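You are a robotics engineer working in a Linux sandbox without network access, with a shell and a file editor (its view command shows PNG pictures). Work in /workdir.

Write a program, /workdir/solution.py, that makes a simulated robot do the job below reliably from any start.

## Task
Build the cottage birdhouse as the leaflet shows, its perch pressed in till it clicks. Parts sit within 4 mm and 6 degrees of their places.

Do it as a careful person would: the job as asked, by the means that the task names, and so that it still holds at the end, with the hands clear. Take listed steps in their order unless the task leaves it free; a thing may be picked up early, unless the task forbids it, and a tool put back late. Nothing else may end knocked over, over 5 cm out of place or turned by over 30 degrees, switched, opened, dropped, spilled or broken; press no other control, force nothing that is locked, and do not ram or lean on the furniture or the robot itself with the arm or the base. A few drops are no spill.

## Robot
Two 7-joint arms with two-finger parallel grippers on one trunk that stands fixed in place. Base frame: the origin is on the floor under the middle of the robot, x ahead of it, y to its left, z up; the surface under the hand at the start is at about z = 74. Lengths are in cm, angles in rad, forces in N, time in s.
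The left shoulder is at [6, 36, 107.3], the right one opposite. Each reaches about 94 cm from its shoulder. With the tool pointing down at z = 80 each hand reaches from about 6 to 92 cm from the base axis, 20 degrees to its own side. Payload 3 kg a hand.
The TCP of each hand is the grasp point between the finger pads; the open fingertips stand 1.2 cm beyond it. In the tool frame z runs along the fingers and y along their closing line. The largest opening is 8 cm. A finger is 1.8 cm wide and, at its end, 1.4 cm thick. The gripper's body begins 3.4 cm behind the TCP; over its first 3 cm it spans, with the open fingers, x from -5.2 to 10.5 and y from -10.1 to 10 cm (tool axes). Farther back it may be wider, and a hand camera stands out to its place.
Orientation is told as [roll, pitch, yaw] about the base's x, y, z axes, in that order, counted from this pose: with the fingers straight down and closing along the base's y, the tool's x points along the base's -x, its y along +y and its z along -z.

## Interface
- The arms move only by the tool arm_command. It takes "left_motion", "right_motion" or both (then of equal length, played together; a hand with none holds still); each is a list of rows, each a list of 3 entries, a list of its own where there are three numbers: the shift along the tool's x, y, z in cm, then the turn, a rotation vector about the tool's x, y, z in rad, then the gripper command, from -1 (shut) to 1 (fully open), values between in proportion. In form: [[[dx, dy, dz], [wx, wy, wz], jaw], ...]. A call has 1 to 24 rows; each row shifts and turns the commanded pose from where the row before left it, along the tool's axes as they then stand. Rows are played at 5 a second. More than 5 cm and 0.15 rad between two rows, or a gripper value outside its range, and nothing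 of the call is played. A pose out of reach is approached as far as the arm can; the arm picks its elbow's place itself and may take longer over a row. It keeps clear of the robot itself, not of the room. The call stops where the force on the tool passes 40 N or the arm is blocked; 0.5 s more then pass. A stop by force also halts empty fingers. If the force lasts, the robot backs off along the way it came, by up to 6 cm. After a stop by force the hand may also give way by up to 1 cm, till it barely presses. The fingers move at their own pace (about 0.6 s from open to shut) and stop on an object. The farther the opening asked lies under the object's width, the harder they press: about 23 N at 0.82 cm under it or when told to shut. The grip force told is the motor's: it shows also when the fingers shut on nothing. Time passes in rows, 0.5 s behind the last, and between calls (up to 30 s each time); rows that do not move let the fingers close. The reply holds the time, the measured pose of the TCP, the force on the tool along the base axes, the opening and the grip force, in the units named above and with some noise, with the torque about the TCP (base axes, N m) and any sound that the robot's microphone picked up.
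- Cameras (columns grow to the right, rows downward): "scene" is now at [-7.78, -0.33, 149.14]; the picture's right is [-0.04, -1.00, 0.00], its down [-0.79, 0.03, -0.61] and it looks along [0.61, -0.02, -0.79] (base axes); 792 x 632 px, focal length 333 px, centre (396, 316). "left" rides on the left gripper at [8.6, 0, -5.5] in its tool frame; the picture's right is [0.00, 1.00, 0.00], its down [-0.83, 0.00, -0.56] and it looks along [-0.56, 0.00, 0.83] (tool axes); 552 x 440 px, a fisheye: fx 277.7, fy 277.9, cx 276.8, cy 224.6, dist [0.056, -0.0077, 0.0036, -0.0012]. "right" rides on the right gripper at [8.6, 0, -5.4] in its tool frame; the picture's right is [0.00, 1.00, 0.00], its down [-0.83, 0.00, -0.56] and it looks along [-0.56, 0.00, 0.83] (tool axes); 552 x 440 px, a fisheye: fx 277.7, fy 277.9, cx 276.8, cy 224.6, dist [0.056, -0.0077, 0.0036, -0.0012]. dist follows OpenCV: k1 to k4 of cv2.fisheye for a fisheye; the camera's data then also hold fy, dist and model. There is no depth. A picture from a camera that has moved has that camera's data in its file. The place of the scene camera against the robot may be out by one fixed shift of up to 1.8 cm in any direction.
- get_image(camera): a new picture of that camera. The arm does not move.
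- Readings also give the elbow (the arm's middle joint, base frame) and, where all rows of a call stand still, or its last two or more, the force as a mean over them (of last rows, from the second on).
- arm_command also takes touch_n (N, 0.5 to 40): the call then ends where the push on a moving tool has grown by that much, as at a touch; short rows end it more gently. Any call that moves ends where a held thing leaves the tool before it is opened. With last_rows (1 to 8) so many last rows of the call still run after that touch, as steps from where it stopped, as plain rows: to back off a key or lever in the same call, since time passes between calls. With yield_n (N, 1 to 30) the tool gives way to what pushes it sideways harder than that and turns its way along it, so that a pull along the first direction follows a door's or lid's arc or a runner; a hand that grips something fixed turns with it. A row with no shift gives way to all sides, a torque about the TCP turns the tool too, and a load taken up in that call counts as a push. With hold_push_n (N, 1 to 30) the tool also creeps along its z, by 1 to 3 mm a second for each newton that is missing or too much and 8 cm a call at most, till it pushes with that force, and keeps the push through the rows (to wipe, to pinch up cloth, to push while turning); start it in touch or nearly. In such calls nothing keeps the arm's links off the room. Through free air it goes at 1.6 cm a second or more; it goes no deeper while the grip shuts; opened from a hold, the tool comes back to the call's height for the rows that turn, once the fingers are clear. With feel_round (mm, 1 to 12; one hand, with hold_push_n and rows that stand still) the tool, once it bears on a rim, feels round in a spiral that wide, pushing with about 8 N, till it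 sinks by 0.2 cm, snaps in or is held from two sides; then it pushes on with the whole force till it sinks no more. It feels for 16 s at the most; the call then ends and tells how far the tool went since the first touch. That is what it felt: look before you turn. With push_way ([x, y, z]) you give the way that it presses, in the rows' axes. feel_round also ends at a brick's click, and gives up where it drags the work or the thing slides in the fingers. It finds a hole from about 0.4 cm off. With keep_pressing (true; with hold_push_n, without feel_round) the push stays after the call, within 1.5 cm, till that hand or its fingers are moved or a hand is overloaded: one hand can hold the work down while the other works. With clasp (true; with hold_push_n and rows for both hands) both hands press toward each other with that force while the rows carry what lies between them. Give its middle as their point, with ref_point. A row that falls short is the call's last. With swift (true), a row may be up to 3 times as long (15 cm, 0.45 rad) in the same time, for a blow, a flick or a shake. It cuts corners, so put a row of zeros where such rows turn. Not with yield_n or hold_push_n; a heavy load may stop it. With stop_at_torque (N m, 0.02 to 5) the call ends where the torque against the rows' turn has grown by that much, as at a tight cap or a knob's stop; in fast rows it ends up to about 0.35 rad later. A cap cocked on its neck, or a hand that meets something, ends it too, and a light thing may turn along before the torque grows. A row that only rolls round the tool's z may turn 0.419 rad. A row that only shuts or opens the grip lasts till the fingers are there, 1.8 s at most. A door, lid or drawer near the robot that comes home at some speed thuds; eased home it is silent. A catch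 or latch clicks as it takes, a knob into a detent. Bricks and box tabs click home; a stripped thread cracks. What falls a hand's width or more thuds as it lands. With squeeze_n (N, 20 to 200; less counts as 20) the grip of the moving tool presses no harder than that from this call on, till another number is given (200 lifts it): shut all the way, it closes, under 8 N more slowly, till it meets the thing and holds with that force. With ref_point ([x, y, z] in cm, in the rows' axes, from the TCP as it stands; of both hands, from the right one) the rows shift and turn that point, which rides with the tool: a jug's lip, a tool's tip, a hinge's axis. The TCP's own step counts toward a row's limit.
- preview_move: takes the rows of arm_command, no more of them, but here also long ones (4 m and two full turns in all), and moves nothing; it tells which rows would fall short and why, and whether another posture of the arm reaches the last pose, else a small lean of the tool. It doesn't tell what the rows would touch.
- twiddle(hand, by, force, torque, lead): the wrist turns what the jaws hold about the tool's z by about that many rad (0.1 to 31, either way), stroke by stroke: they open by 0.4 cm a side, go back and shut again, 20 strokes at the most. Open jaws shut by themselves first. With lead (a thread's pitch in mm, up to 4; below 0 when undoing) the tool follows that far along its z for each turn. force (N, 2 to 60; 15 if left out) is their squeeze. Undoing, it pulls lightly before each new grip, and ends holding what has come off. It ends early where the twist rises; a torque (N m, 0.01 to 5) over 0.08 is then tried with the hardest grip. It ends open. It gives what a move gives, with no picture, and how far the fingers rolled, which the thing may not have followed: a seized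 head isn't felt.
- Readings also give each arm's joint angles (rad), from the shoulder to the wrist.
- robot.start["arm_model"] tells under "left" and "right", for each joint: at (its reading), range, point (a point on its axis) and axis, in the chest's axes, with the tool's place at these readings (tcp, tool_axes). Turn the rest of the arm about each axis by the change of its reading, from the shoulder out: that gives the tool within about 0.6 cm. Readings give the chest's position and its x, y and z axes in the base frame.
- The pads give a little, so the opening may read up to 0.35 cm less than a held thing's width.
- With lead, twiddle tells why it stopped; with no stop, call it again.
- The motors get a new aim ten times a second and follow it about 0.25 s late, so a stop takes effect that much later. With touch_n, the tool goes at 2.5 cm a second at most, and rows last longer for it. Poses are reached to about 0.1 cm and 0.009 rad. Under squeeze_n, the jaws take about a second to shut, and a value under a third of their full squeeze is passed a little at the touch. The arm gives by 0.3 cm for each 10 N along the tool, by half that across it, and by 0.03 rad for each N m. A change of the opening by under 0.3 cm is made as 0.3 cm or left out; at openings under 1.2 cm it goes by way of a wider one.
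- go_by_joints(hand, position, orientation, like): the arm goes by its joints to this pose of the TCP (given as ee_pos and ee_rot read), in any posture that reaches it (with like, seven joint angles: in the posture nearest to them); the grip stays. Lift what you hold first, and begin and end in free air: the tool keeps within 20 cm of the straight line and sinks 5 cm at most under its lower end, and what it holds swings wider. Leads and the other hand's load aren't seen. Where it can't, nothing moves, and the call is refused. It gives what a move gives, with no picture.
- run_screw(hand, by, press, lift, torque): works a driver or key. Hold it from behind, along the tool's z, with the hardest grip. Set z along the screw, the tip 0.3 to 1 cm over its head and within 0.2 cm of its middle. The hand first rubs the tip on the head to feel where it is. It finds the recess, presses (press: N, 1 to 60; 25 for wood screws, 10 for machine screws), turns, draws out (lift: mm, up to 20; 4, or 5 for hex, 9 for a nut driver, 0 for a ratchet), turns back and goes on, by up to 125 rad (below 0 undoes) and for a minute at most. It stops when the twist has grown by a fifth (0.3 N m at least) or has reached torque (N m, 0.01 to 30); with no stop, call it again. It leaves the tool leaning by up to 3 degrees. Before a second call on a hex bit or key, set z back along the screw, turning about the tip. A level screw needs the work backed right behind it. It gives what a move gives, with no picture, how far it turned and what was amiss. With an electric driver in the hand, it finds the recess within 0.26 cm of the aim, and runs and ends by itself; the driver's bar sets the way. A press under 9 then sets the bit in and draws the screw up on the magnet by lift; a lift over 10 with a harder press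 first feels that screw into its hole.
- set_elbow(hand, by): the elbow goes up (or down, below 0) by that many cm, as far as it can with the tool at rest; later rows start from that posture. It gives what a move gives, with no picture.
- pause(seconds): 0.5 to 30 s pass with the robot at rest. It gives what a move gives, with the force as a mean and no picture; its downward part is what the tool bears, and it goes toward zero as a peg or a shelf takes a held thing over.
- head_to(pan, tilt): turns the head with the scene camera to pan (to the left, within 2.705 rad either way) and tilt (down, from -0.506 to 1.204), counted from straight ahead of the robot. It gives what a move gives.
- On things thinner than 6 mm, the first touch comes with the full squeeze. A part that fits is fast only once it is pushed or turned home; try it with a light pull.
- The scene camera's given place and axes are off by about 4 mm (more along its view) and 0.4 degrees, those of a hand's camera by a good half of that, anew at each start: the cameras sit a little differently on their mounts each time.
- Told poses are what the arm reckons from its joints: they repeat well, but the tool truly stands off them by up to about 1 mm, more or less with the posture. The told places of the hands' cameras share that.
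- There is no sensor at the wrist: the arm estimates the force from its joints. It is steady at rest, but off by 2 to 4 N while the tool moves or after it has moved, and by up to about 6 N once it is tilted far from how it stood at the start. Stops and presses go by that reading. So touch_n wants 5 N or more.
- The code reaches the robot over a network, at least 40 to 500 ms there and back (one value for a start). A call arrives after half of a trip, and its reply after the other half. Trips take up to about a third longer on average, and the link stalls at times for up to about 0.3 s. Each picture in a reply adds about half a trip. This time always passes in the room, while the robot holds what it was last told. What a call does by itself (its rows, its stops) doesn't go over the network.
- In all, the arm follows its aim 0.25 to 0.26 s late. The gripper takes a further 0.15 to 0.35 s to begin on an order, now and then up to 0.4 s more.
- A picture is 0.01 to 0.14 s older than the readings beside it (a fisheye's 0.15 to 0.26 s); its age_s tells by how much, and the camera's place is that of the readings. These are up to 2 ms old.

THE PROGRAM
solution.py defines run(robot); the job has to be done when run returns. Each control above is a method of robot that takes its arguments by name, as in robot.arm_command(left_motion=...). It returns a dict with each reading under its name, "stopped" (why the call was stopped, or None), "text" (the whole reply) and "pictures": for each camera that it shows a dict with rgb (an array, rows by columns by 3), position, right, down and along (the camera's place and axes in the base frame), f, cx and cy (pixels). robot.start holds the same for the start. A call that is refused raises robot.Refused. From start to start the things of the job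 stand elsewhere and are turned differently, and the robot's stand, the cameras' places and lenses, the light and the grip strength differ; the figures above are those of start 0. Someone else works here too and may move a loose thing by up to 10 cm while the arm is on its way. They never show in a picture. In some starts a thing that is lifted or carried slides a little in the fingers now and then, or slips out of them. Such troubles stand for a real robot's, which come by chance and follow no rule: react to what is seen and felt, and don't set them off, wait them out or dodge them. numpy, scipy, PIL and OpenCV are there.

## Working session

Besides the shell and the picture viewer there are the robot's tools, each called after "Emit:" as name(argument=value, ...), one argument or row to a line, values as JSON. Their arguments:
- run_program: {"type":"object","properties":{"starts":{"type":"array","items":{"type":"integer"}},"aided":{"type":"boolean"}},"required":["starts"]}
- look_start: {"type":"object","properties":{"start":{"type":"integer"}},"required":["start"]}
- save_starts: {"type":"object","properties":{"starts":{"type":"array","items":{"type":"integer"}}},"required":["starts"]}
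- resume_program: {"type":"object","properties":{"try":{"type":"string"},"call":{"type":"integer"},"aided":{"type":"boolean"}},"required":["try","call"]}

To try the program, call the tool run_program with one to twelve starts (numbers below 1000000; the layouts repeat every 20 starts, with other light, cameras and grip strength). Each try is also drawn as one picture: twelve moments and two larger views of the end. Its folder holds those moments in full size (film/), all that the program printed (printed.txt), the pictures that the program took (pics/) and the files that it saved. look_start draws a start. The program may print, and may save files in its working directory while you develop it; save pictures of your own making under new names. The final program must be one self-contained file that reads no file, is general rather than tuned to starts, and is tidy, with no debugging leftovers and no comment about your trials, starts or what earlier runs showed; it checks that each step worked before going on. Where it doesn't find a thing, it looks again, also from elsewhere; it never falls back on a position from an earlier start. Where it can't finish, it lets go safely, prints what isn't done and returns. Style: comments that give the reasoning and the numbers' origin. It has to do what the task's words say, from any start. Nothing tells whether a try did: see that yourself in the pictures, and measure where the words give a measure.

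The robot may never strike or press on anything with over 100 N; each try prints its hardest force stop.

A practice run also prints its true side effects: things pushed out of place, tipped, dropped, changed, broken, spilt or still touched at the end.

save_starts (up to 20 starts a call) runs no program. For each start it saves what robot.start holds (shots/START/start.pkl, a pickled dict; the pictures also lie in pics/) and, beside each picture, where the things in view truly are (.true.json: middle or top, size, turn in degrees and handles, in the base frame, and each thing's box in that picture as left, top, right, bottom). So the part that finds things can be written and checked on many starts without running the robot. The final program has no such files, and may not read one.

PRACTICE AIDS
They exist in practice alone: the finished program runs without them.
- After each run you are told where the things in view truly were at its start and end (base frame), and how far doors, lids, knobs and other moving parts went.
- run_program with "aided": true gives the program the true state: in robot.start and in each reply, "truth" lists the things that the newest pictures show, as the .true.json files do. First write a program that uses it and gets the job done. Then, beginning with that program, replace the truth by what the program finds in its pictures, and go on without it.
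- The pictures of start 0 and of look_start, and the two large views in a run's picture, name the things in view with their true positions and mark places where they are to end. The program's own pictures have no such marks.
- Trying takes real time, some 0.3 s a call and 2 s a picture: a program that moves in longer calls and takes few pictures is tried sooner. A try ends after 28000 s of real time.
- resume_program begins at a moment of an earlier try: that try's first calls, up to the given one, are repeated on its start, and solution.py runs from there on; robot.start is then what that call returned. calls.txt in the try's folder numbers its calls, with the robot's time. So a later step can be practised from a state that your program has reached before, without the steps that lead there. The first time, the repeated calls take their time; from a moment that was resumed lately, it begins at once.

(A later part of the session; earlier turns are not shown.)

View /workdir/view/a.png

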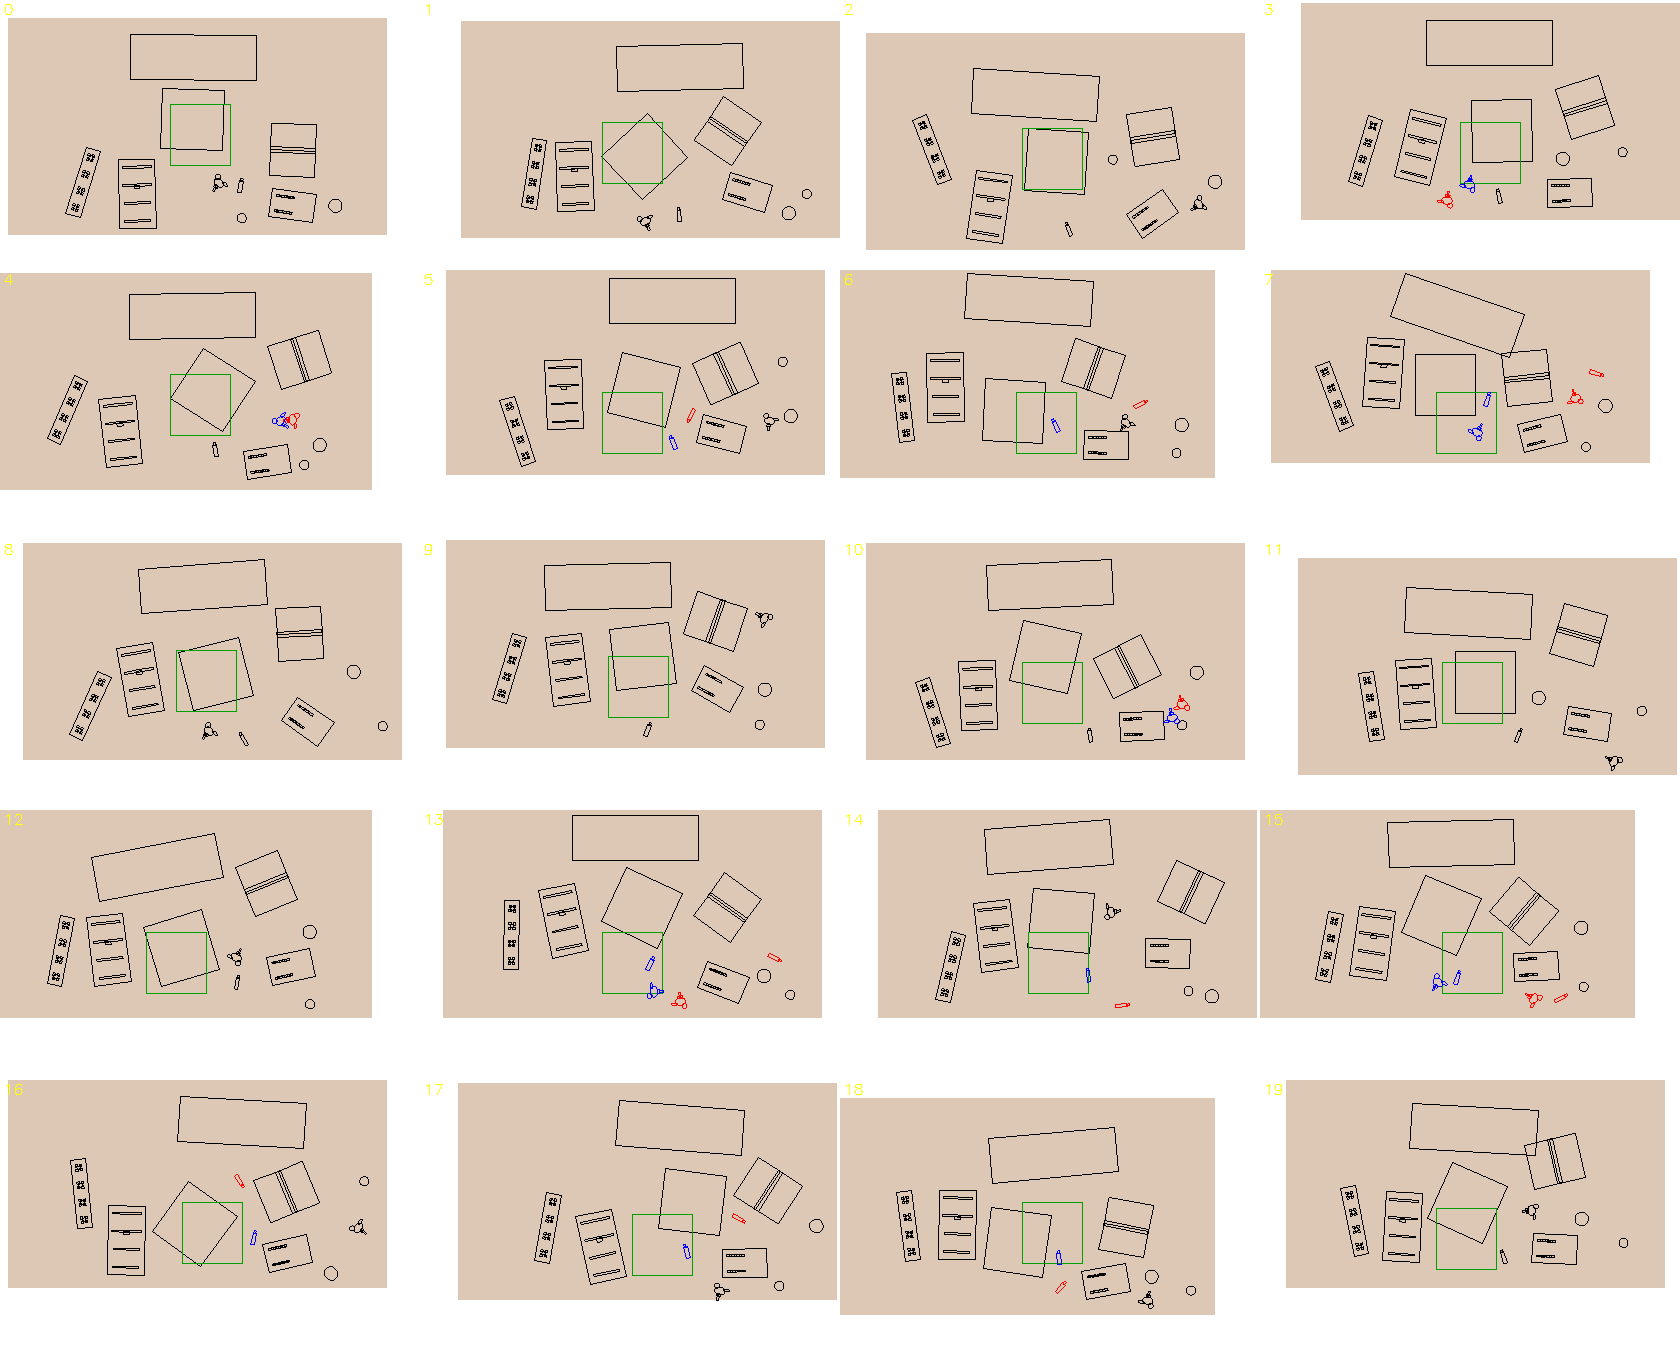

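```bash
cd /workdir && ls && wc -l src/*.py dev/*.py && cat src/10_geom.py src/20_kit.py
```

```text
__pycache__
build.sh
dev
pics
runs
shots
solution.py
src
start0
view
   280 src/10_geom.py
   147 src/20_kit.py
   155 src/30_vision.py
   152 src/40_find.py
   147 src/50_arm.py
   191 src/60_bench.py
   151 src/70_hands.py
   169 src/80_job.py
     2 dev/_cfg.py
    29 dev/e1.py
    29 dev/e2.py
    11 dev/e3.py
    13 dev/e4.py
    33 dev/geo.py
    66 dev/hook.py
    53 dev/lib0.py
    12 dev/mk.py
   182 dev/old_arm.py
    13 dev/sheet.py
     9 dev/summ.py
    27 dev/t1.py
    26 dev/t2.py
    14 dev/t3.py
    25 dev/t4.py
    13 dev/t5.py
    28 dev/t6.py
    17 dev/t7.py
   130 dev/tools.py
  2124 total
"""Builds the cottage birdhouse in the order of its leaflet.

Every joint of the kit has about 0.5 mm of play a side, less than the arms and their cameras are good for as they
come. So each part is found by fitting a model of its edges to the hand cameras' pictures, is measured again in the
fingers together with its seat, and is then tried gently until it goes in.

Lengths are in cm, angles in rad, forces in N. Poses are 4 x 4 matrices in the robot's base frame.
"""
import collections
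import functools
import itertools

import cv2
import numpy as np
from scipy.spatial import ConvexHull
from scipy.spatial.transform import Rotation

_DBG = {}  #dbg
def dbg(*a): print('   .', *a)  #dbg
DEG = np.pi / 180
X, Y, Z = np.eye(3)
TABLE = 74.0                                 # height of the table's top, as the robot's description gives it


class Trouble(Exception):
    """A step did not work out; the message says how."""


class OutOfReach(Trouble):
    """There is no way to take a thing as it lies."""


# ---------------------------------------------------------------------------------------------------------- poses

def shift(x=0.0, y=0.0, z=0.0):
    T = np.eye(4)
    T[:3, 3] = x, y, z
    return T


def turn(axis, angle=1.0):
    T = np.eye(4)
    T[:3, :3] = cv2.Rodrigues(np.asarray(axis, float) * angle)[0]
    return T


def step(d):
    """The pose for six numbers: a shift and a rotation vector."""
    T = turn(d[3:6])
    T[:3, 3] = d[:3]
    return T


def rotvec(T):
    return Rotation.from_matrix(T[:3, :3]).as_rotvec()


def inv(T):
    U = np.eye(4)
    U[:3, :3] = T[:3, :3].T
    U[:3, 3] = -U[:3, :3] @ T[:3, 3]
    return U


def carry(T, points):
    return np.asarray(points, float) @ T[:3, :3].T + T[:3, 3]


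def unit(v):
    return v / np.linalg.norm(v, axis=-1, keepdims=True)


def flat(x, y, z, yaw=0.0):
    """The pose of something that stands level."""
    return shift(x, y, z) @ turn(Z, yaw)


def yaw_of(T):
    return np.arctan2(T[1, 0], T[0, 0])


def wrap(angle, period=2 * np.pi):
    return (angle + period / 2) % period - period / 2


def apart(A, B):
    """Distance and angle between two poses."""
    return np.linalg.norm(A[:3, 3] - B[:3, 3]), np.linalg.norm(rotvec(inv(A) @ B))


def raised(T, height):
    return shift(z=height) @ T


def upright(T, like):
    """The pose with the place and the yaw of T, but tilted as `like` is."""
    U = turn(Z, rotvec(T @ inv(like))[2]) @ like
    U[:3, 3] = T[:3, 3]
    return U


DOWN = np.diag([-1.0, 1.0, -1.0, 1.0])       # the tool's axes with the fingers down and closing along y


def tool_at(point, yaw, lean=0.0):
    """A tool pose. The camera trails the heading `yaw`; with a positive `lean` the wrist leans toward that heading,
    which lifts the camera and makes it look more steeply down."""
    return flat(*point, yaw) @ turn(Y, lean) @ DOWN


# --------------------------------------------------------------------------------------------------------- shapes

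def box(x0, x1, y0, y1, z0, z1):
    return np.array(list(itertools.product((x0, x1), (y0, y1), (z0, z1))), float)


def ring(radius, n=32):
    a = (np.arange(n) + 0.5) * 2 * np.pi / n
    return radius * np.column_stack([np.cos(a), np.sin(a)])


def rectangle(w, h):
    return np.array([[-w, -h], [w, -h], [w, h], [-w, h]]) / 2


def prism(outline, z0, z1):
    return np.array([[x, y, z] for x, y in outline for z in (z0, z1)], float)


def plate(outline, y0, y1):
    """An outline in x and z, drawn out along y."""
    return prism(outline, y0, y1)[:, [0, 2, 1]]


def ellipsoid(middle, radii, lean=0.0):
    rings = [[*(p * np.cos(a)), np.sin(a)] for a in np.linspace(-1.4, 1.4, 9) for p in ring(1.0, 20)]
    return carry(shift(*middle) @ turn(Y, lean), np.array(rings) * radii)


def along(a, b, spacing):
    """Points spread over a segment, clear of its ends, where edges round off in a picture."""
    length = np.linalg.norm(b - a)
    n = max(int(round(length / spacing)), min(int(length / 0.11), 6), 1)       # short edges have to count, too
    return a + (b - a) * ((np.arange(n) + 0.5) / n)[:, None]


class Solid:
    """A convex solid, given by its corners and kept as the planes that bound it."""

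    def __init__(self, corners):
        self.hull = ConvexHull(corners)
        self.corners = np.asarray(corners, float)
        planes = np.unique(self.hull.equations.round(6), axis=0)
        self.normals, self.offsets = planes[:, :3], planes[:, 3]

    def distance(self, points):
        """Signed distance; off an edge or corner it is too small, which errs on the safe side."""
        return (points @ self.normals.T + self.offsets).max(axis=1)

    def hides(self, eye, points, grow):
        """Which of the sight lines from `eye` to the points pass through the solid, grown by `grow`?"""
        start = self.normals @ eye + self.offsets - grow
        rate = (points - eye) @ self.normals.T
        rate[np.abs(rate) < 1e-9] = 1e-9
        t = -start / rate
        enters = np.where(rate < 0, t, 0.0).max(axis=1)
        leaves = np.where(rate > 0, t, 1.0).min(axis=1)
        return np.maximum(enters, 0.0) < np.minimum(leaves, 1.0)

    def edges(self):
        """Each edge as its two ends and the normals of the faces that meet there."""
        hull = self.hull
        for i, j in ((i, j) for i in range(len(hull.simplices)) for j in hull.neighbors[i] if i < j):
            n1, n2 = hull.equations[i, :3], hull.equations[j, :3]
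            if n1 @ n2 < 0.9999:
                a, b = np.intersect1d(hull.simplices[i], hull.simplices[j])
                yield self.corners[a], self.corners[b], n1, n2


class Shape:
    """A kind of thing, made of convex solids, with points on its edges for fitting it to pictures.

    `tones` names, for all solids or for each, picture channels in which it is brighter than what lies round it.
    Each of the `marks` is a loop drawn on a face: (pose of that face, outline, channel, +1 if the inside is the
    brighter, else -1). `colour` is what it is sought by, `turns` leave it the same, `extras` are solids without edges.
    """

    def __init__(self, name, solids, tones=None, marks=(), colour=None, turns=(np.eye(4),), extras=(), spacing=0.25):
        self.name, self.turns = name, turns
        self.solids = [Solid(s) for s in (*solids, *extras)]
        self.corners = np.vstack([*solids, *extras])
        self.middle = (self.corners.min(axis=0) + self.corners.max(axis=0)) / 2
        self.radius = np.linalg.norm(self.corners - self.middle, axis=1).max()
        self.patches = [(colour, solids)]    # its colours, the hindmost first
        self.rests = [shift(z=TABLE)]        # the ways in which it can lie on the table
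        self.yaws = np.arange(0, 360 / len(turns), 15) * DEG
        self.grasps, self.handles, self.stock = [], [], []
        rows, channels = [], []
        for solid, tone in zip(self.solids, [tones] * len(solids) if isinstance(tones, str) else tones or ()):
            for a, b, n1, n2 in solid.edges():
                points = along(a, b, spacing)
                for other in self.solids:
                    if other is not solid:   # where two solids join there is no edge to see
                        for nudge in (n1 - n2, n2 - n1):
                            points = points[other.distance(points + 0.02 * nudge) > 0]
                rows += [[*p, *(b - a), *n1, *n2, 0] for p in points]
                channels += [tone] * len(points)
        for face, outline, channel, sign in marks:
            loop = carry(face, np.column_stack([outline, np.zeros(len(outline))]))
            for a, b in zip(loop, np.roll(loop, -1, axis=0)):
                points = along(a, b, spacing)
                rows += [[*p, *(b - a), *face[:3, 2], *np.cross(b - a, face[:3, 2]), sign] for p in points]
                channels += [channel] * len(points)
        rows = np.array(rows).reshape(-1, 13)
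        self.points, self.face1, self.mark = rows[:, 0:3], rows[:, 6:9], rows[:, 12]
        self.tangent, self.face2 = unit(rows[:, 3:6]), unit(rows[:, 9:12])
        self.tones = np.array(channels)

    def skin(self):
        """Points all over the surface, for asking how near it comes to something else."""
        spacing, points = np.clip(self.radius / 12, 0.5, 1.2), []
        for solid in self.solids:
            for a, b, c in solid.corners[solid.hull.simplices]:
                n = int(np.ceil(max(np.linalg.norm(e) for e in (b - a, c - a, c - b)) / spacing))
                points += [a + (b - a) * i / n + (c - a) * j / n for i in range(n + 1) for j in range(n + 1 - i)]
        points = np.array(points)
        return np.vstack([points[np.unique(np.round(points / (0.8 * spacing)), axis=0, return_index=True)[1]],
                          self.corners])

    def distance(self, points, limit):
        """The least distance of the points from the shape, as far as that is under `limit`."""
        low, high = self.corners.min(axis=0) - limit, self.corners.max(axis=0) + limit
        points = points[((points > low) & (points < high)).all(axis=1)]
        return min([limit] + [s.distance(points).min() for s in self.solids if len(points)])

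    def hides(self, eye, points, grow):
        return np.any([s.hides(eye, points, grow) for s in self.solids], axis=0)


def gap(shape, pose, other, other_pose, limit):
    """The room between two shapes, as far as that is under `limit`."""
    if np.linalg.norm(carry(pose, shape.middle) - carry(other_pose, other.middle)) > shape.radius + other.radius + limit:
        return limit
    T = inv(other_pose) @ pose
    return min(other.distance(carry(T, shape.skin), limit), shape.distance(carry(inv(T), other.corners), limit))


def levelled(shape, pose):
    """The nearest pose in which the shape lies on the table."""
    rest = max(shape.rests, key=lambda rest: rest[2, :3] @ pose[2, :3])
    return flat(*pose[:2, 3], 0, yaw_of(pose @ inv(rest))) @ rest


# A way to hold a thing: the tool's pose in its frame, its width there, the opening to come with, how much worse it is.
Grasp = collections.namedtuple('Grasp', 'tool width opening cost', defaults=(0,))


class Thing:
    """Something in the room. Its pose is kept in the frame of its holder: the base, an arm, or the room (None)."""

    def __init__(self, shape, local, holder=None):
        self.shape, self.name, self.local, self.holder = shape, shape.name, local, holder
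        self.seat = local                    # where it belongs in its holder

    @property
    def pose(self):
        return self.local if self.holder is None else self.holder.pose @ self.local

    @property
    def middle(self):
        return carry(self.pose, self.shape.middle)

    @property
    def carrier(self):
        """What holds its holder."""
        return getattr(self.holder, 'holder', None)

    def put(self, pose, holder=None):
        self.local, self.holder = pose if holder is None else inv(holder.pose) @ pose, holder


# -------------------------------------------------------------------------------------------------------- the kit
# All sizes were measured in close pictures of the parts.

FRONT = turn(X, 90 * DEG)                    # a face that looks along -y, with its outline in x and z
SLOPE = np.tan(40 * DEG)                     # pitch of the gables and the roof
HALF_TURNS, QUARTER_TURNS, ANY_TURN = ([turn(Z, 2 * np.pi * k / n) for k in range(n)] for n in (2, 4, 12))

# The base, about the middle of its top. Its front, with the cake and the fences, is toward -y.
BASE_THICK = 2.2
HOUSE = shift(0, 2.5, 0)                     # middle of the house and of the nest's hole
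CAKE_HOLE = shift(0, -7.7, 0)
SOCKETS = [shift(x, y, 0) for y in (7.5, -2.5) for x in (5.5, -5.5)]
SLOTS = [shift(x, -8.3, 0) for x in (6.0, -6.0)]
BASE = Shape('base', [box(-10, 10, -10.3, 10.3, -BASE_THICK, 0)], marks=[
    (np.eye(4), rectangle(20, 20.6), 'G', 1), (HOUSE, ring(2.29, 48), 'G', -1), (CAKE_HOLE, ring(1.59, 36), 'G', -1),
    *[(T, rectangle(1.3, 1.3), 'G', -1) for T in SOCKETS], *[(T, rectangle(6.1, 0.7), 'G', -1) for T in SLOTS]],
    colour='green')
# It is too wide for the jaws, so they reach into its two round holes and hold the wood between them.
BASE.grasps = [Grasp(tool_at((0, -3.05, 0.05), yaw), 6.56, 7.9) for yaw in (0, np.pi)]

# The cake and the plug, about the middle of their feet. The fingertips stay above the depth of their holes.
WELL = 1.4


def stub(radius):
    """A cylinder 3 cm high with a chamfer of 1 mm at its foot."""
    return [np.vstack([prism(ring(radius), 0.1, 3), prism(ring(radius - 0.1), 0, 0.1)])]


CAKE = Shape('seed cake', stub(1.5), 'yellow warm', turns=ANY_TURN, spacing=0.15)
CAKE.patches = [('yellow', [prism(ring(1.5, 12), 0, 3)]), ('seed', [prism(ring(1.3, 12), 2.9, 3)])]
CAKE.grasps = [Grasp(tool_at((0, 0, 2.85), 0), 3.0, 4.6)]
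PLUG = Shape('nest plug', stub(2.2), 'warm', [(shift(z=3), ring(1.85), 'R', -1)], turns=ANY_TURN)
PLUG.patches = [('peat', [prism(ring(1.8, 12), 2.9, 3)])]
PLUG.grasps = [Grasp(tool_at((0, 0, 2.85), 0), 4.4, 6.0)]

# A post, about the middle of its shoulder: a core that runs on as the tenon, and four ribs with grooves between.
POST_TOP, TENON = 10.6, 1.2
POST = Shape('corner post', [box(-0.6, 0.6, -0.6, 0.6, -TENON, POST_TOP)] + [
    box(0.35 * x, 1.1 * x, 0.35 * y, 1.1 * y, 0, POST_TOP) for x in (-1, 1) for y in (-1, 1)],
    'white', colour='white', turns=QUARTER_TURNS)
POST.grasps = [Grasp(tool_at((0, 0, POST_TOP - 1.5), 0), 2.2, 3.6)]

# The walls, about the middle of their feet, with their faces toward -y and +y.
PEAK = 16.2


def wall(half, *top):
    """A wall's plate, from half its width and the right half of its top. Its lower corners are chamfered."""
    side = [(half - 0.2, 0), (half, 0.2), *top]
    return plate(side + [(-x, z) for x, z in side], -0.3, 0.3)


GABLE_PLATE = wall(4.85, (4.85, PEAK - 4.85 * SLOPE), (0, PEAK))
GABLE = Shape('gable wall', [GABLE_PLATE], 'blue', colour='blue', turns=HALF_TURNS)
GABLE.grasps = [Grasp(tool_at((0, 0, PEAK - 2.1), 0), 0.6, 2.6)]
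BOSS = shift(0, -1.2, 5.6)                   # mouth of the perch's hole, in the boss on the entrance wall
ENTRANCE = Shape('entrance wall', [GABLE_PLATE], 'blue', colour='blue',
                 extras=[carry(BOSS, plate(ring(1.0, 16), 0, 1.0))])
ENTRANCE.grasps = [Grasp(T @ GABLE.grasps[0].tool, 0.6, 2.6) for T in HALF_TURNS]
WINDOW = Shape('window wall', [wall(4.35, (4.35, 11))], 'blue', colour='blue', turns=HALF_TURNS)
# Next to the taller entrance wall in the rack, the hand's body has to lie along the slope of that wall's gable.
WINDOW.grasps = [Grasp(tool_at((0, 0, 9.7), 0), 0.6, 2.6),
                 Grasp(tool_at((-2.2, 0, 10.9), 0, -40 * DEG), 0.6, 2.6, cost=2),
                 Grasp(tool_at((2.2, 0, 10.9), 0, 40 * DEG), 0.6, 2.6, cost=4)]

# A fence, likewise. Held by its edges it faces the camera; the lean keeps the hand's body off the perch.
SLOT_DEPTH = 1.6
FENCE = Shape('picket fence', [plate([(x - 0.525, 0), (x + 0.525, 0), (x + 0.525, 5.2), (x, 5.7), (x - 0.525, 5.2)],
                                     -0.3, 0.3) for x in (-2.475, -0.825, 0.825, 2.475)] +
              [box(-3, 3, -0.3, 0.3, 0, 2.0)], 'white', colour='white', turns=HALF_TURNS, spacing=0.2)
FENCE.grasps = [Grasp(tool_at((0, 0, 5.0), 90 * DEG, -lean * DEG), 6.0, 7.2, cost=abs(lean - 20) / 5)
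                for lean in (20, 28)]

# The perch, about the middle of its shoulder, with the tenon toward +y. It is eight-sided. The hand has to lean back
# from the wall so that its camera clears the gable; the pads' lowest corners then come to 0.12 above the table.
PERCH_HALF, PERCH_TENON = 0.6, 0.8
PERCH = Shape('perch', [plate(ring(0.65, 8), -3.8, 0), plate(ring(0.35, 16), -0.1, PERCH_TENON)], 'R', colour='wood',
              spacing=0.15)
PERCH.grasps = [Grasp(tool_at((0, -2.4, 1.0), -90 * DEG, 45 * DEG), 1.2, 2.8)]
PERCH.handles = [Grasp(tool_at((0, -1.9, 0.78), yaw * DEG), 1.2, 2.6) for yaw in (90, -90)]

# The roof, about the hole in the top of its ridge, which runs along y.
ROOF_HIGH, ROOF_THICK = 10.0, 2.9            # from the ridge's top to the eaves, and to the top of the hollow under it
RIDGE = box(-0.9, 0.9, -7.5, 7.5, -2.3, 0)
SLABS = [plate([(0, -ROOF_THICK), (8.45 * s, -ROOF_HIGH), (8.8 * s, -9.55), (0, -2.15)], -7.5, 7.5) for s in (-1, 1)]
ROOF = Shape('roof', [RIDGE, *SLABS], ['white', 'red', 'red'], [(np.eye(4), ring(0.35, 12), 'G', -1)], turns=HALF_TURNS)
ROOF.patches = [('red', SLABS), ('white', [RIDGE])]
ROOF.grasps = [Grasp(tool_at((0, 0, -0.6), 90 * DEG), 1.8, 3.4)]

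# The finch, about the foot of its collar, with its head toward +x and its peg toward -z.
PEG = 1.3
FINCH_BODY = [ellipsoid((0, 0, 1.85), (1.78, 0.9, 1.22)), ellipsoid((1.35, 0, 3.35), (0.82, 0.82, 0.82)),
              ellipsoid((-2.05, 0, 2.65), (1.0, 0.45, 0.36))]
FINCH = Shape('finch', FINCH_BODY + [prism(ring(0.7, 16), 0, 0.8), prism(ring(0.3, 12), -PEG, 0.1)],
              ['yellow'] * 3 + ['R'] * 2, spacing=0.15)
FINCH.patches = [('yellow', FINCH_BODY)]
# It lies on a flank, so it is taken by breast and rump, with the camera over its back, and stood up by a level hand.
FINCH.handles = [Grasp(turn(X, -90 * DEG) @ tool_at((0, -1.4, 0.45), yaw * DEG), 3.5, 5.2) for yaw in (90, -90)]
FINCH.grasps = FINCH.handles[:1]

# The room that the finished house takes up, in the base's frame.
HOUSE_SPACE = Shape('house', [BASE.corners, box(-9, 9, -9, 10, 0, 19)])

# How each loose thing lies on the table, but for its place and yaw.
BASE.rests = [shift(z=TABLE + BASE_THICK)]
ROOF.rests = [shift(z=TABLE + ROOF_HIGH)]
PERCH.rests = [shift(z=TABLE + PERCH_HALF)]
FINCH.rests = [shift(z=TABLE + 0.9) @ turn(X, 90 * DEG)]


def rack(name, outline, stock):
    """A wooden rack, about its middle on the table, with the (shape, pose) of each part that stands in it."""
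    block = box(*outline, 0, 2.2)
    shape = Shape(name, [block], marks=[(shift(z=2.2), np.array(outline)[[[0, 2], [1, 2], [1, 3], [0, 3]]], 'R', 1)])
    shape.patches = [('rack', [block]), (stock[0][0].patches[0][0], [carry(T, part.corners) for part, T in stock])]
    shape.stock = stock
    return shape


POST_RACK = rack('rack of the posts', (-2.5, 2.5, -11.5, 11.5), [(POST, shift(0, y, 2.1)) for y in (-8.7, -2.9, 2.9, 8.7)])
WALL_RACK = rack('rack of the walls', (-6.1, 6.1, -11.5, 11.5), [
    (part, shift(0, y, 0.8)) for part, y in ((WINDOW, -9), (WINDOW, -3), (ENTRANCE, 3), (GABLE, 9))])
FENCE_RACK = rack('rack of the fences', (-4.5, 10.3, -4.75, 4.75), [(FENCE, shift(0, y, 0.6)) for y in (-2.6, 2.6)])

# The leaflet faces the robot and leans back from its foot by 30 degrees. The table stands square to the robot.
LEAFLET = Shape('leaflet', [prism([(0, 0), (15, 0), (15, 27), (0, 0.5)], -21, 21)[:, [2, 0, 1]]], colour='white')
LEAFLET.yaws = np.array([-100, -90, -80]) * DEG
TABLE_SIZE = (72, 126)

# The hand, in the tool's frame (z along the fingers): body, the box on one side, camera and its stalk, wrist.
HAND_SOLIDS = [np.vstack([box(-1.9, 1.9, -10.1, 10.1, -11.2, -3.4), box(-3.2, 3.2, -3.2, 3.2, -11.2, -9.0)]),
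               box(-5.2, -2.5, -1.8, 1.8, -8.5, -4.8),
               plate([(7.4, -6.7), (9.7, -5.2), (11.4, -7.3), (9.2, -8.9)], -1.5, 1.5),
               plate([(2.5, -9.4), (8.5, -7.0), (8.5, -8.2), (2.5, -10.6)], -0.6, 0.6),
               prism(ring(5.0, 12), -26, -11.2)]
HAND, PALM = Shape('hand', HAND_SOLIDS), Shape('palm', HAND_SOLIDS[:1])


@functools.lru_cache(maxsize=None)
def fingers(opening):
    """Each finger is a straight end with the pad, and a root that slants outward."""
    end = box(-0.9, 0.9, 0, 1.4, -1.0, 1.2)
    root = np.vstack([box(-0.95, 0.95, 0.7, 1.5, -1.0, -0.9), box(-1.05, 1.05, 1.0, 2.65, -3.5, -3.0)])
    return Shape('fingers', [(s + [0, opening / 2, 0]) * [1, side, 1] for side in (-1, 1) for s in (end, root)])
```

```bash
cd /workdir && cat src/50_arm.py src/60_bench.py
```

```text
# ----------------------------------------------------------------------------------------------------------- arms

CAMERA = shift(8.565, 0, -5.445) @ turn(Y, -34.23 * DEG) @ turn(Z, 90 * DEG)   # a hand's camera, in the tool's frame


def heading(T):
    """The yaw of a tool pose in the sense of tool_at, read from its closing line."""
    return np.arctan2(-T[0, 1], T[1, 1])


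class Arm:
    """One arm with its hand. `aim` mirrors the commanded pose, from which the robot counts each row."""

    def __init__(self, robot, side):
        self.robot, self.side, self.reply = robot, side, robot.start
        self.sign = 1 if side == 'left' else -1
        self.aim, self.jaw = self.pose, 1.0
        self.mount = np.eye(4)               # correction of the camera's told place, found on the base
        self.load = None                     # the thing that it holds
        self.calibrated, self.settled = False, True
        # It waits off to its side, where its camera overlooks half the table and the scene camera sees past it.
        self.lookout = tool_at((49, 40 * self.sign, 110), 0, 22 * DEG)

    def reading(self, name):
        return np.array(self.reply[f'{self.side}_{name}'], float)

    @property
    def pose(self):
        T = shift(*self.reading('ee_pos'))
        T[:3, :3] = Rotation.from_euler('xyz', self.reading('ee_rot')).as_matrix() @ DOWN[:3, :3]
        return T

    @property
    def opening(self):
        return round(float(self.reading('grip_width')), 1)

    def twist(self, T):
        """About how far the last joint is from the middle of its range of 164 degrees either way, and the direction
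        from the shoulder to the wrist. Both come from the arm's model."""
        x, y, _ = carry(T, (0, 0, -20.7)) - [6, 36 * self.sign, 0]
        bearing = np.arctan2(y, x)
        return wrap(heading(T) - bearing + 45 * DEG * self.sign), bearing

    def way(self, A, B):
        """The straight way from A to B, as a function of the share gone, with its length and its turn. The heading
        changes for itself, so that a level thing stays level, and goes round the way that the last joint can."""
        a, b = heading(A), heading(B)
        swing = wrap(b - a)
        if abs(swing) > 30 * DEG:
            swing += 2 * np.pi * round((sum(self.twist(B)) - sum(self.twist(A)) - swing) / (2 * np.pi))
        first = turn(Z, -a) @ A
        rest = rotvec(inv(first) @ turn(Z, -b) @ B)

        def pose(share):
            T = turn(Z, a + share * swing) @ first @ turn(rest, share)
            T[:3, 3] = A[:3, 3] + share * (B[:3, 3] - A[:3, 3])
            return T

        return pose, apart(A, B)[0], abs(swing) + np.linalg.norm(rest)

    def stations(self, A, B, length, angle):
        """Poses on the way from A to B, that much apart at the most."""
        pose, distance, swing = self.way(A, B)
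        n = 1 + int(max(distance / length, swing / angle))
        return [pose(k / n) for k in range(1, n + 1)]

    def rows(self, poses):
        """One row for each pose, and the commanded pose after them."""
        rows, aim = [], self.aim
        for T in poses:
            d = inv(aim) @ T
            d = np.r_[d[:3, 3].round(2), rotvec(d).round(4)]       # the robot takes shifts in steps of 0.01 cm
            rows.append([d[:3].tolist(), d[3:].tolist(), self.jaw])
            aim = aim @ step(d)
        return {f'{self.side}_motion': rows}, aim

    def reaches(self, *poses):
        """Asks the robot whether the arm can go through these poses from where it is."""
        line = [T for A, B in zip((self.aim, *poses), poses) for T in self.stations(A, B, 100, 1.2)]
        return 'every row is in reach' in self.robot.preview_move(**self.rows(line)[0])['text']

    def play(self, poses, **options):
        """Sends one row for each pose. Returns why the call was stopped, or None."""
        rows, aim = self.rows(poses)
        self.reply = self.robot.arm_command(**rows, **options)
        self.aim, self.settled = self.pose if self.reply['stopped'] else aim, False
        return self.reply['stopped']

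    def glide(self, T, speed, **options):
        """Goes straight to T at `speed` cm a row at most, easing in and out. Returns why it was stopped, or None."""
        pose, distance, angle = self.way(self.aim, T)
        rows = max(distance / speed, angle / (0.032 * max(speed, 1)))
        calls = max(1, int(np.ceil(rows / 19)))
        n = int(np.ceil(rows / calls))
        pace = np.array([0.3, 0.7] + [1.0] * (n - 2) + [0.6, 0.3, 0.1] if n >= 2 else [0.5, 0.5])
        for call in range(calls):
            stopped = self.play([pose(s) for s in (call + np.cumsum(pace) / pace.sum()) / calls], **options)
            if stopped:
                return stopped
        return None

    def go(self, T, speed=4.0, **options):
        """A move that has to arrive."""
        if max(apart(self.aim, T)) < 0.005:
            return
        stopped = self.glide(T, speed, **options)
        distance, angle = apart(self.pose, T)
        if stopped or distance > 0.6 or angle > 0.05:
            self.aim = self.pose
            raise Trouble(f'the {self.side} hand fell {distance:.1f} cm and {angle:.2f} rad short: {stopped}')

    def settle(self, T):
        """A fine move. The arm leaves out turns under 0.009 rad, so the last row is made a larger one."""
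        self.glide(T @ turn(Z, 0.035), 1.0)
        self.play([T, T])

    def feel(self, way, length, speed, force):
        """Moves along `way` till it has gone `length` or meets `force`. Returns how much is left of that length."""
        goal = self.pose[:3, 3] + length * way
        self.glide(shift(*(length * way)) @ self.aim, speed, touch_n=force)
        return (goal - self.pose[:3, 3]) @ way

    def set_jaws(self, opening):
        """Sets the opening, in cm, for the rows to come; 0 shuts the jaws with their full force."""
        self.jaw = float(np.clip(opening / 4 - 1, -1, 1))

    def grip(self, opening):
        self.set_jaws(opening)
        self.play([self.aim] * 4)            # the jaws take up to 0.75 s to begin and 0.6 s to travel

    def look(self):
        if not self.settled:                 # the picture is up to 0.26 s old, so the arm has to have rested that long
            self.reply = self.robot.pause(seconds=0.5)
            self.settled = True
        view = View(self.robot.get_image(camera=self.side)['pictures'][self.side])
        # The camera's axes are told more finely than the tool's, but its place may be 2 mm off the arm's reckoning.
        view.arm, view.tool = self, view.pose @ inv(CAMERA)
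        view.tool[:3, 3] = self.pose[:3, 3]
        view.pose = view.tool @ CAMERA @ self.mount
        view.screens = [(fingers(self.opening), view.tool), (PALM, view.tool)]
        return view

    def eye_on(self, point, distance, yaw, lean):
        """The tool pose from which the camera has `point` in the middle of its picture."""
        T = tool_at((0, 0, 0), yaw, lean)
        return shift(*(point - carry(T @ CAMERA, (0, 0, distance)))) @ T


# ----------------------------------------------------------------------------------------- knowing where things are

# How far a thing may be from where it is thought to be: a shift and a turn along the axes of what carries it.
LYING = (0.3, 0.3, 0.03, 0.002, 0.002, 0.03)           # on the table, it can only slide and turn
SLID = (0.3, 0.03, 0.3, 0.008, 0.04, 0.008)            # between the pads, likewise
HELD = (0.05, 0.03, 0.03, 0.008, 0.005, 0.008)         # if it has not slid, it sits much as it was gripped
SEATED = (0.05, 0.05, 0.03, 0.003, 0.003, 0.04)         # in its seat, it has only the joint's play
RACKED = (0.06, 0.04, 0.02, 0.025, 0.005, 0.008)       # the racks' slots let a part lean
KNOWN = (1e-4,) * 6


class Bench:
    """The two arms, and what is known of the things on the table."""

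    def __init__(self, robot):
        self.robot, self.things = robot, []
        self.left, self.right = self.arms = Arm(robot, 'left'), Arm(robot, 'right')
        self.base = self.table = None
        self.head_shift = np.zeros(3)        # correction of the scene camera's told place

    def every(self, shape):
        return [thing for thing in self.things if thing.shape is shape]

    def riders(self, holder):
        return [thing for thing in self.things if thing.holder is holder]

    def overview(self):
        view = View(self.robot.get_image(camera='scene')['pictures']['scene'])
        view.pose = shift(*self.head_shift) @ view.pose
        view.screens = [(shape, arm.pose) for arm in self.arms for shape in (HAND, fingers(arm.opening))]
        return view

    def seek(self, shape, views, known=()):
        """The pose of such a thing in the views, or None. What the `known` things hide is left out."""
        for view in views:
            view.search = view.search or Search(view, self.table)
            view.search.reopen([(thing.shape, thing.pose) for thing in known])
        return find(shape, [view.search for view in views])

    def lookouts(self):
        """Sets of views of the table: first from the side, then with each hand farther in and out."""
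        for arm in self.arms:
            self.travel(arm, arm.lookout)
        yield [self.overview(), self.left.look(), self.right.look()]
        for arm, x, y in ((self.right, 48, -12), (self.right, 66, -30), (self.left, 52, 15), (self.right, 44, -55)):
            self.travel(arm, tool_at((x, y, 107), 0, 25 * DEG))
            view = arm.look()
            self.travel(arm, arm.lookout)
            yield [view]

    def survey(self):
        """Finds everything on the table. Large things go first, so that their colours can't pass for small ones."""
        missing = [BASE, ROOF, WALL_RACK, POST_RACK, FENCE_RACK, LEAFLET, CAKE, FINCH, PLUG, PERCH]
        for views in self.lookouts():
            if self.table is None:
                self.set_head_right(*views)
            for shape in list(missing):
                pose = self.seek(shape, views, self.things)
                if pose is not None:
                    missing.remove(shape)
                    thing = Thing(shape, pose)
                    self.things += [thing] + [Thing(part, T, thing) for part, T in shape.stock]
            if not set(missing) - {LEAFLET}:
                self.base = self.every(BASE)[0]
                return
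        raise Trouble('not found: ' + ', '.join(shape.name for shape in missing))

    def set_head_right(self, scene, *hands):
        """The scene camera may be 2 cm off its told place. The base, as the hands see it, shows by how much."""
        pose = self.seek(BASE, hands)
        if pose is not None:
            x, support = align([(scene, BASE, [])], lambda x: [inv(shift(*x) @ scene.pose) @ pose], [1, 1, 1],
                               (10, 8, 5, 3, 2))
            if support[0] > 0.3:
                self.head_shift, scene.pose = x, shift(*x) @ scene.pose
        self.table = Search(scene).table()

    def measure(self, view, spreads, reaches=(6, 4, 2, 2)):
        """Fits things to a view; `spreads` maps each to how far off it may be. What rides on a thing goes with it.
        Returns for each the share of its edges that the picture bears out, and its new pose in its holder."""
        things = list(spreads)
        frames = [np.eye(4) if thing.holder in self.arms else
                  shift(*carry(thing.local, (0, 0, 0) if thing.holder else thing.shape.middle)) for thing in things]

        def local(thing, x):
            if thing not in spreads:
                return thing.local
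            k = things.index(thing)
            return frames[k] @ step(x[6 * k:6 * k + 6]) @ inv(frames[k]) @ thing.local

        def pose(thing, x):
            if thing.holder in self.arms:
                return (view.tool if thing.holder is view.arm else thing.holder.pose) @ local(thing, x)
            return local(thing, x) if thing.holder is None else pose(thing.holder, x) @ local(thing, x)

        eye, still = view.pose[:3, 3], np.zeros(6 * len(things))
        subjects = [(view, thing.shape, view.screens + [
            (other.shape, pose(other, still)) for other in self.things if other is not thing and
            np.linalg.norm(other.middle - eye) - other.shape.radius < np.linalg.norm(thing.middle - eye) +
            thing.shape.radius]) for thing in things]
        x, support = align(subjects, lambda x: [inv(view.pose) @ pose(thing, x) for thing in things],
                           np.concatenate(list(spreads.values())), reaches)
        dbg('fit', getattr(view, 'n', ''), *[f'| {t.name} {s:.2f} ' + ' '.join('%.2f' % v for v in x[6 * k:6 * k + 3]) + ' r ' + ' '.join('%d' % (1e3 * v) for v in x[6 * k + 3:6 * k + 6]) for k, (t, s) in enumerate(zip(things, support))])  #dbg
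        return {thing: (support[k], local(thing, x)) for k, thing in enumerate(things)}

    def locate(self, view, thing):
        """Measures a thing that lies on the table, first as one with what stands in it, then each part for itself.
        Tells whether it was there."""
        riders, before = self.riders(thing), thing.local
        for rider in riders:
            rider.local = rider.seat
        thing.local = levelled(thing.shape, thing.local)
        fits = self.measure(view, {thing: LYING, **dict.fromkeys(riders, KNOWN)}, (12, 8, 5, 3, 2))
        thing.local = fits[thing][1]
        if riders:
            play = SEATED if thing is self.base else RACKED
            fits = self.measure(view, {thing: LYING, **dict.fromkeys(riders, play)}, (10, 6, 3, 2, 2))
        if max(support for support, _ in fits.values()) < 0.5:
            thing.local = before
            return False
        for other, (support, local) in fits.items():
            if other is thing or support > 0.4:
                other.local = local
        return True

    def relocate(self, arm, thing):
        """Measures a thing that lies on the table. If it isn't where it was, it is sought, also from elsewhere.
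        Tells whether it was found at the first look."""
        view = arm.look()
        if self.locate(view, thing):
            return True
        others = [other for other in self.things if thing not in (other, other.holder)]
        for views in itertools.chain([[view]], self.lookouts()):
            pose = self.seek(thing.shape, views, others)
            if pose is not None:
                thing.local = pose
                return False
        raise Trouble(f'the {thing.name} is not to be found')

    def calibrate(self, arm):
        """Finds the true place of a hand's camera from views of the base that it takes from all sides."""
        views, middle = [], self.base.pose[:3, 3].copy()
        for yaw, lean, distance in ((0, 10, 36), (0, 25, 22), (60, 15, 22), (120, 15, 22), (170, 0, 28), (-60, 15, 22),
                                    (-90, -10, 28), (0, 0, 23)):
            for extra in (0, 5, 10):
                T = arm.eye_on(middle, distance + extra, -arm.sign * yaw * DEG, lean * DEG)
                if self.room(arm, T) > 2.5 and abs(arm.twist(T)[0]) < 150 * DEG and arm.reaches(T):
                    self.travel(arm, T)
                    views.append(arm.look())
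                    break
        if len(views) < 3 or not self.locate(views[0], self.base):
            raise Trouble(f'the {arm.side} camera gets no good views of the base')
        pose = levelled(BASE, self.base.pose)
        x, support = align([(view, BASE, view.screens + [(t.shape, t.pose) for t in self.things if t is not self.base])
                            for view in views],
                           lambda x: [inv(view.pose @ step(x[6:])) @ pose @ step(x[:6]) for view in views],
                           (0.5, 0.5, 0.1, 0.002, 0.002, 0.03) + (0.3,) * 3 + (0.006,) * 3, (12, 8, 5, 3, 2, 2))
        dbg('calib', arm.side, x.round(3), support.round(2))  #dbg
        if np.median(support) < 0.6:
            raise Trouble(f'the views of the {arm.side} camera do not agree')
        self.base.local, arm.mount = pose @ step(x[:6]), arm.mount @ step(x[6:])
        arm.calibrated = True

    # ----------------------------------------------------------------------------------------------- moving about

    def room(self, arm, tool, opening=None, spared=(), limit=3.0):
        """The least gap between the hand at `tool`, with what it holds, and all but the `spared` things."""
        bodies = [(HAND, tool), (fingers(arm.opening if opening is None else opening), tool)]
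        if arm.load:
            bodies += [(t.shape, tool @ inv(arm.pose) @ t.pose) for t in [arm.load] + self.riders(arm.load)]
        others = [(t.shape, t.pose) for t in self.things if t not in spared and arm not in (t.holder, t.carrier)]
        others += [(HAND, other.aim) for other in self.arms if other is not arm]
        return min([gap(*body, *other, limit) for body in bodies for other in others] +
                   [carry(tool, HAND.corners)[:, 2].min() - TABLE])

    def travel(self, arm, goal, opening=None):
        """Goes up, across at the lowest height that clears everything by 2 cm, and down to `goal`."""
        start = arm.aim
        for height in np.arange(max(start[2, 3], goal[2, 3]), 135, 2.0):
            A, B = raised(start, height - start[2, 3]), raised(goal, height - goal[2, 3])
            if all(self.room(arm, T, opening) > 2 for T in arm.stations(A, B, 2.5, 0.2)):
                break
        else:
            raise Trouble(f'there is no clear way for the {arm.side} hand')
        arm.go(A)
        if opening is not None:
            arm.set_jaws(opening)
        arm.go(B)
        arm.go(goal)
```

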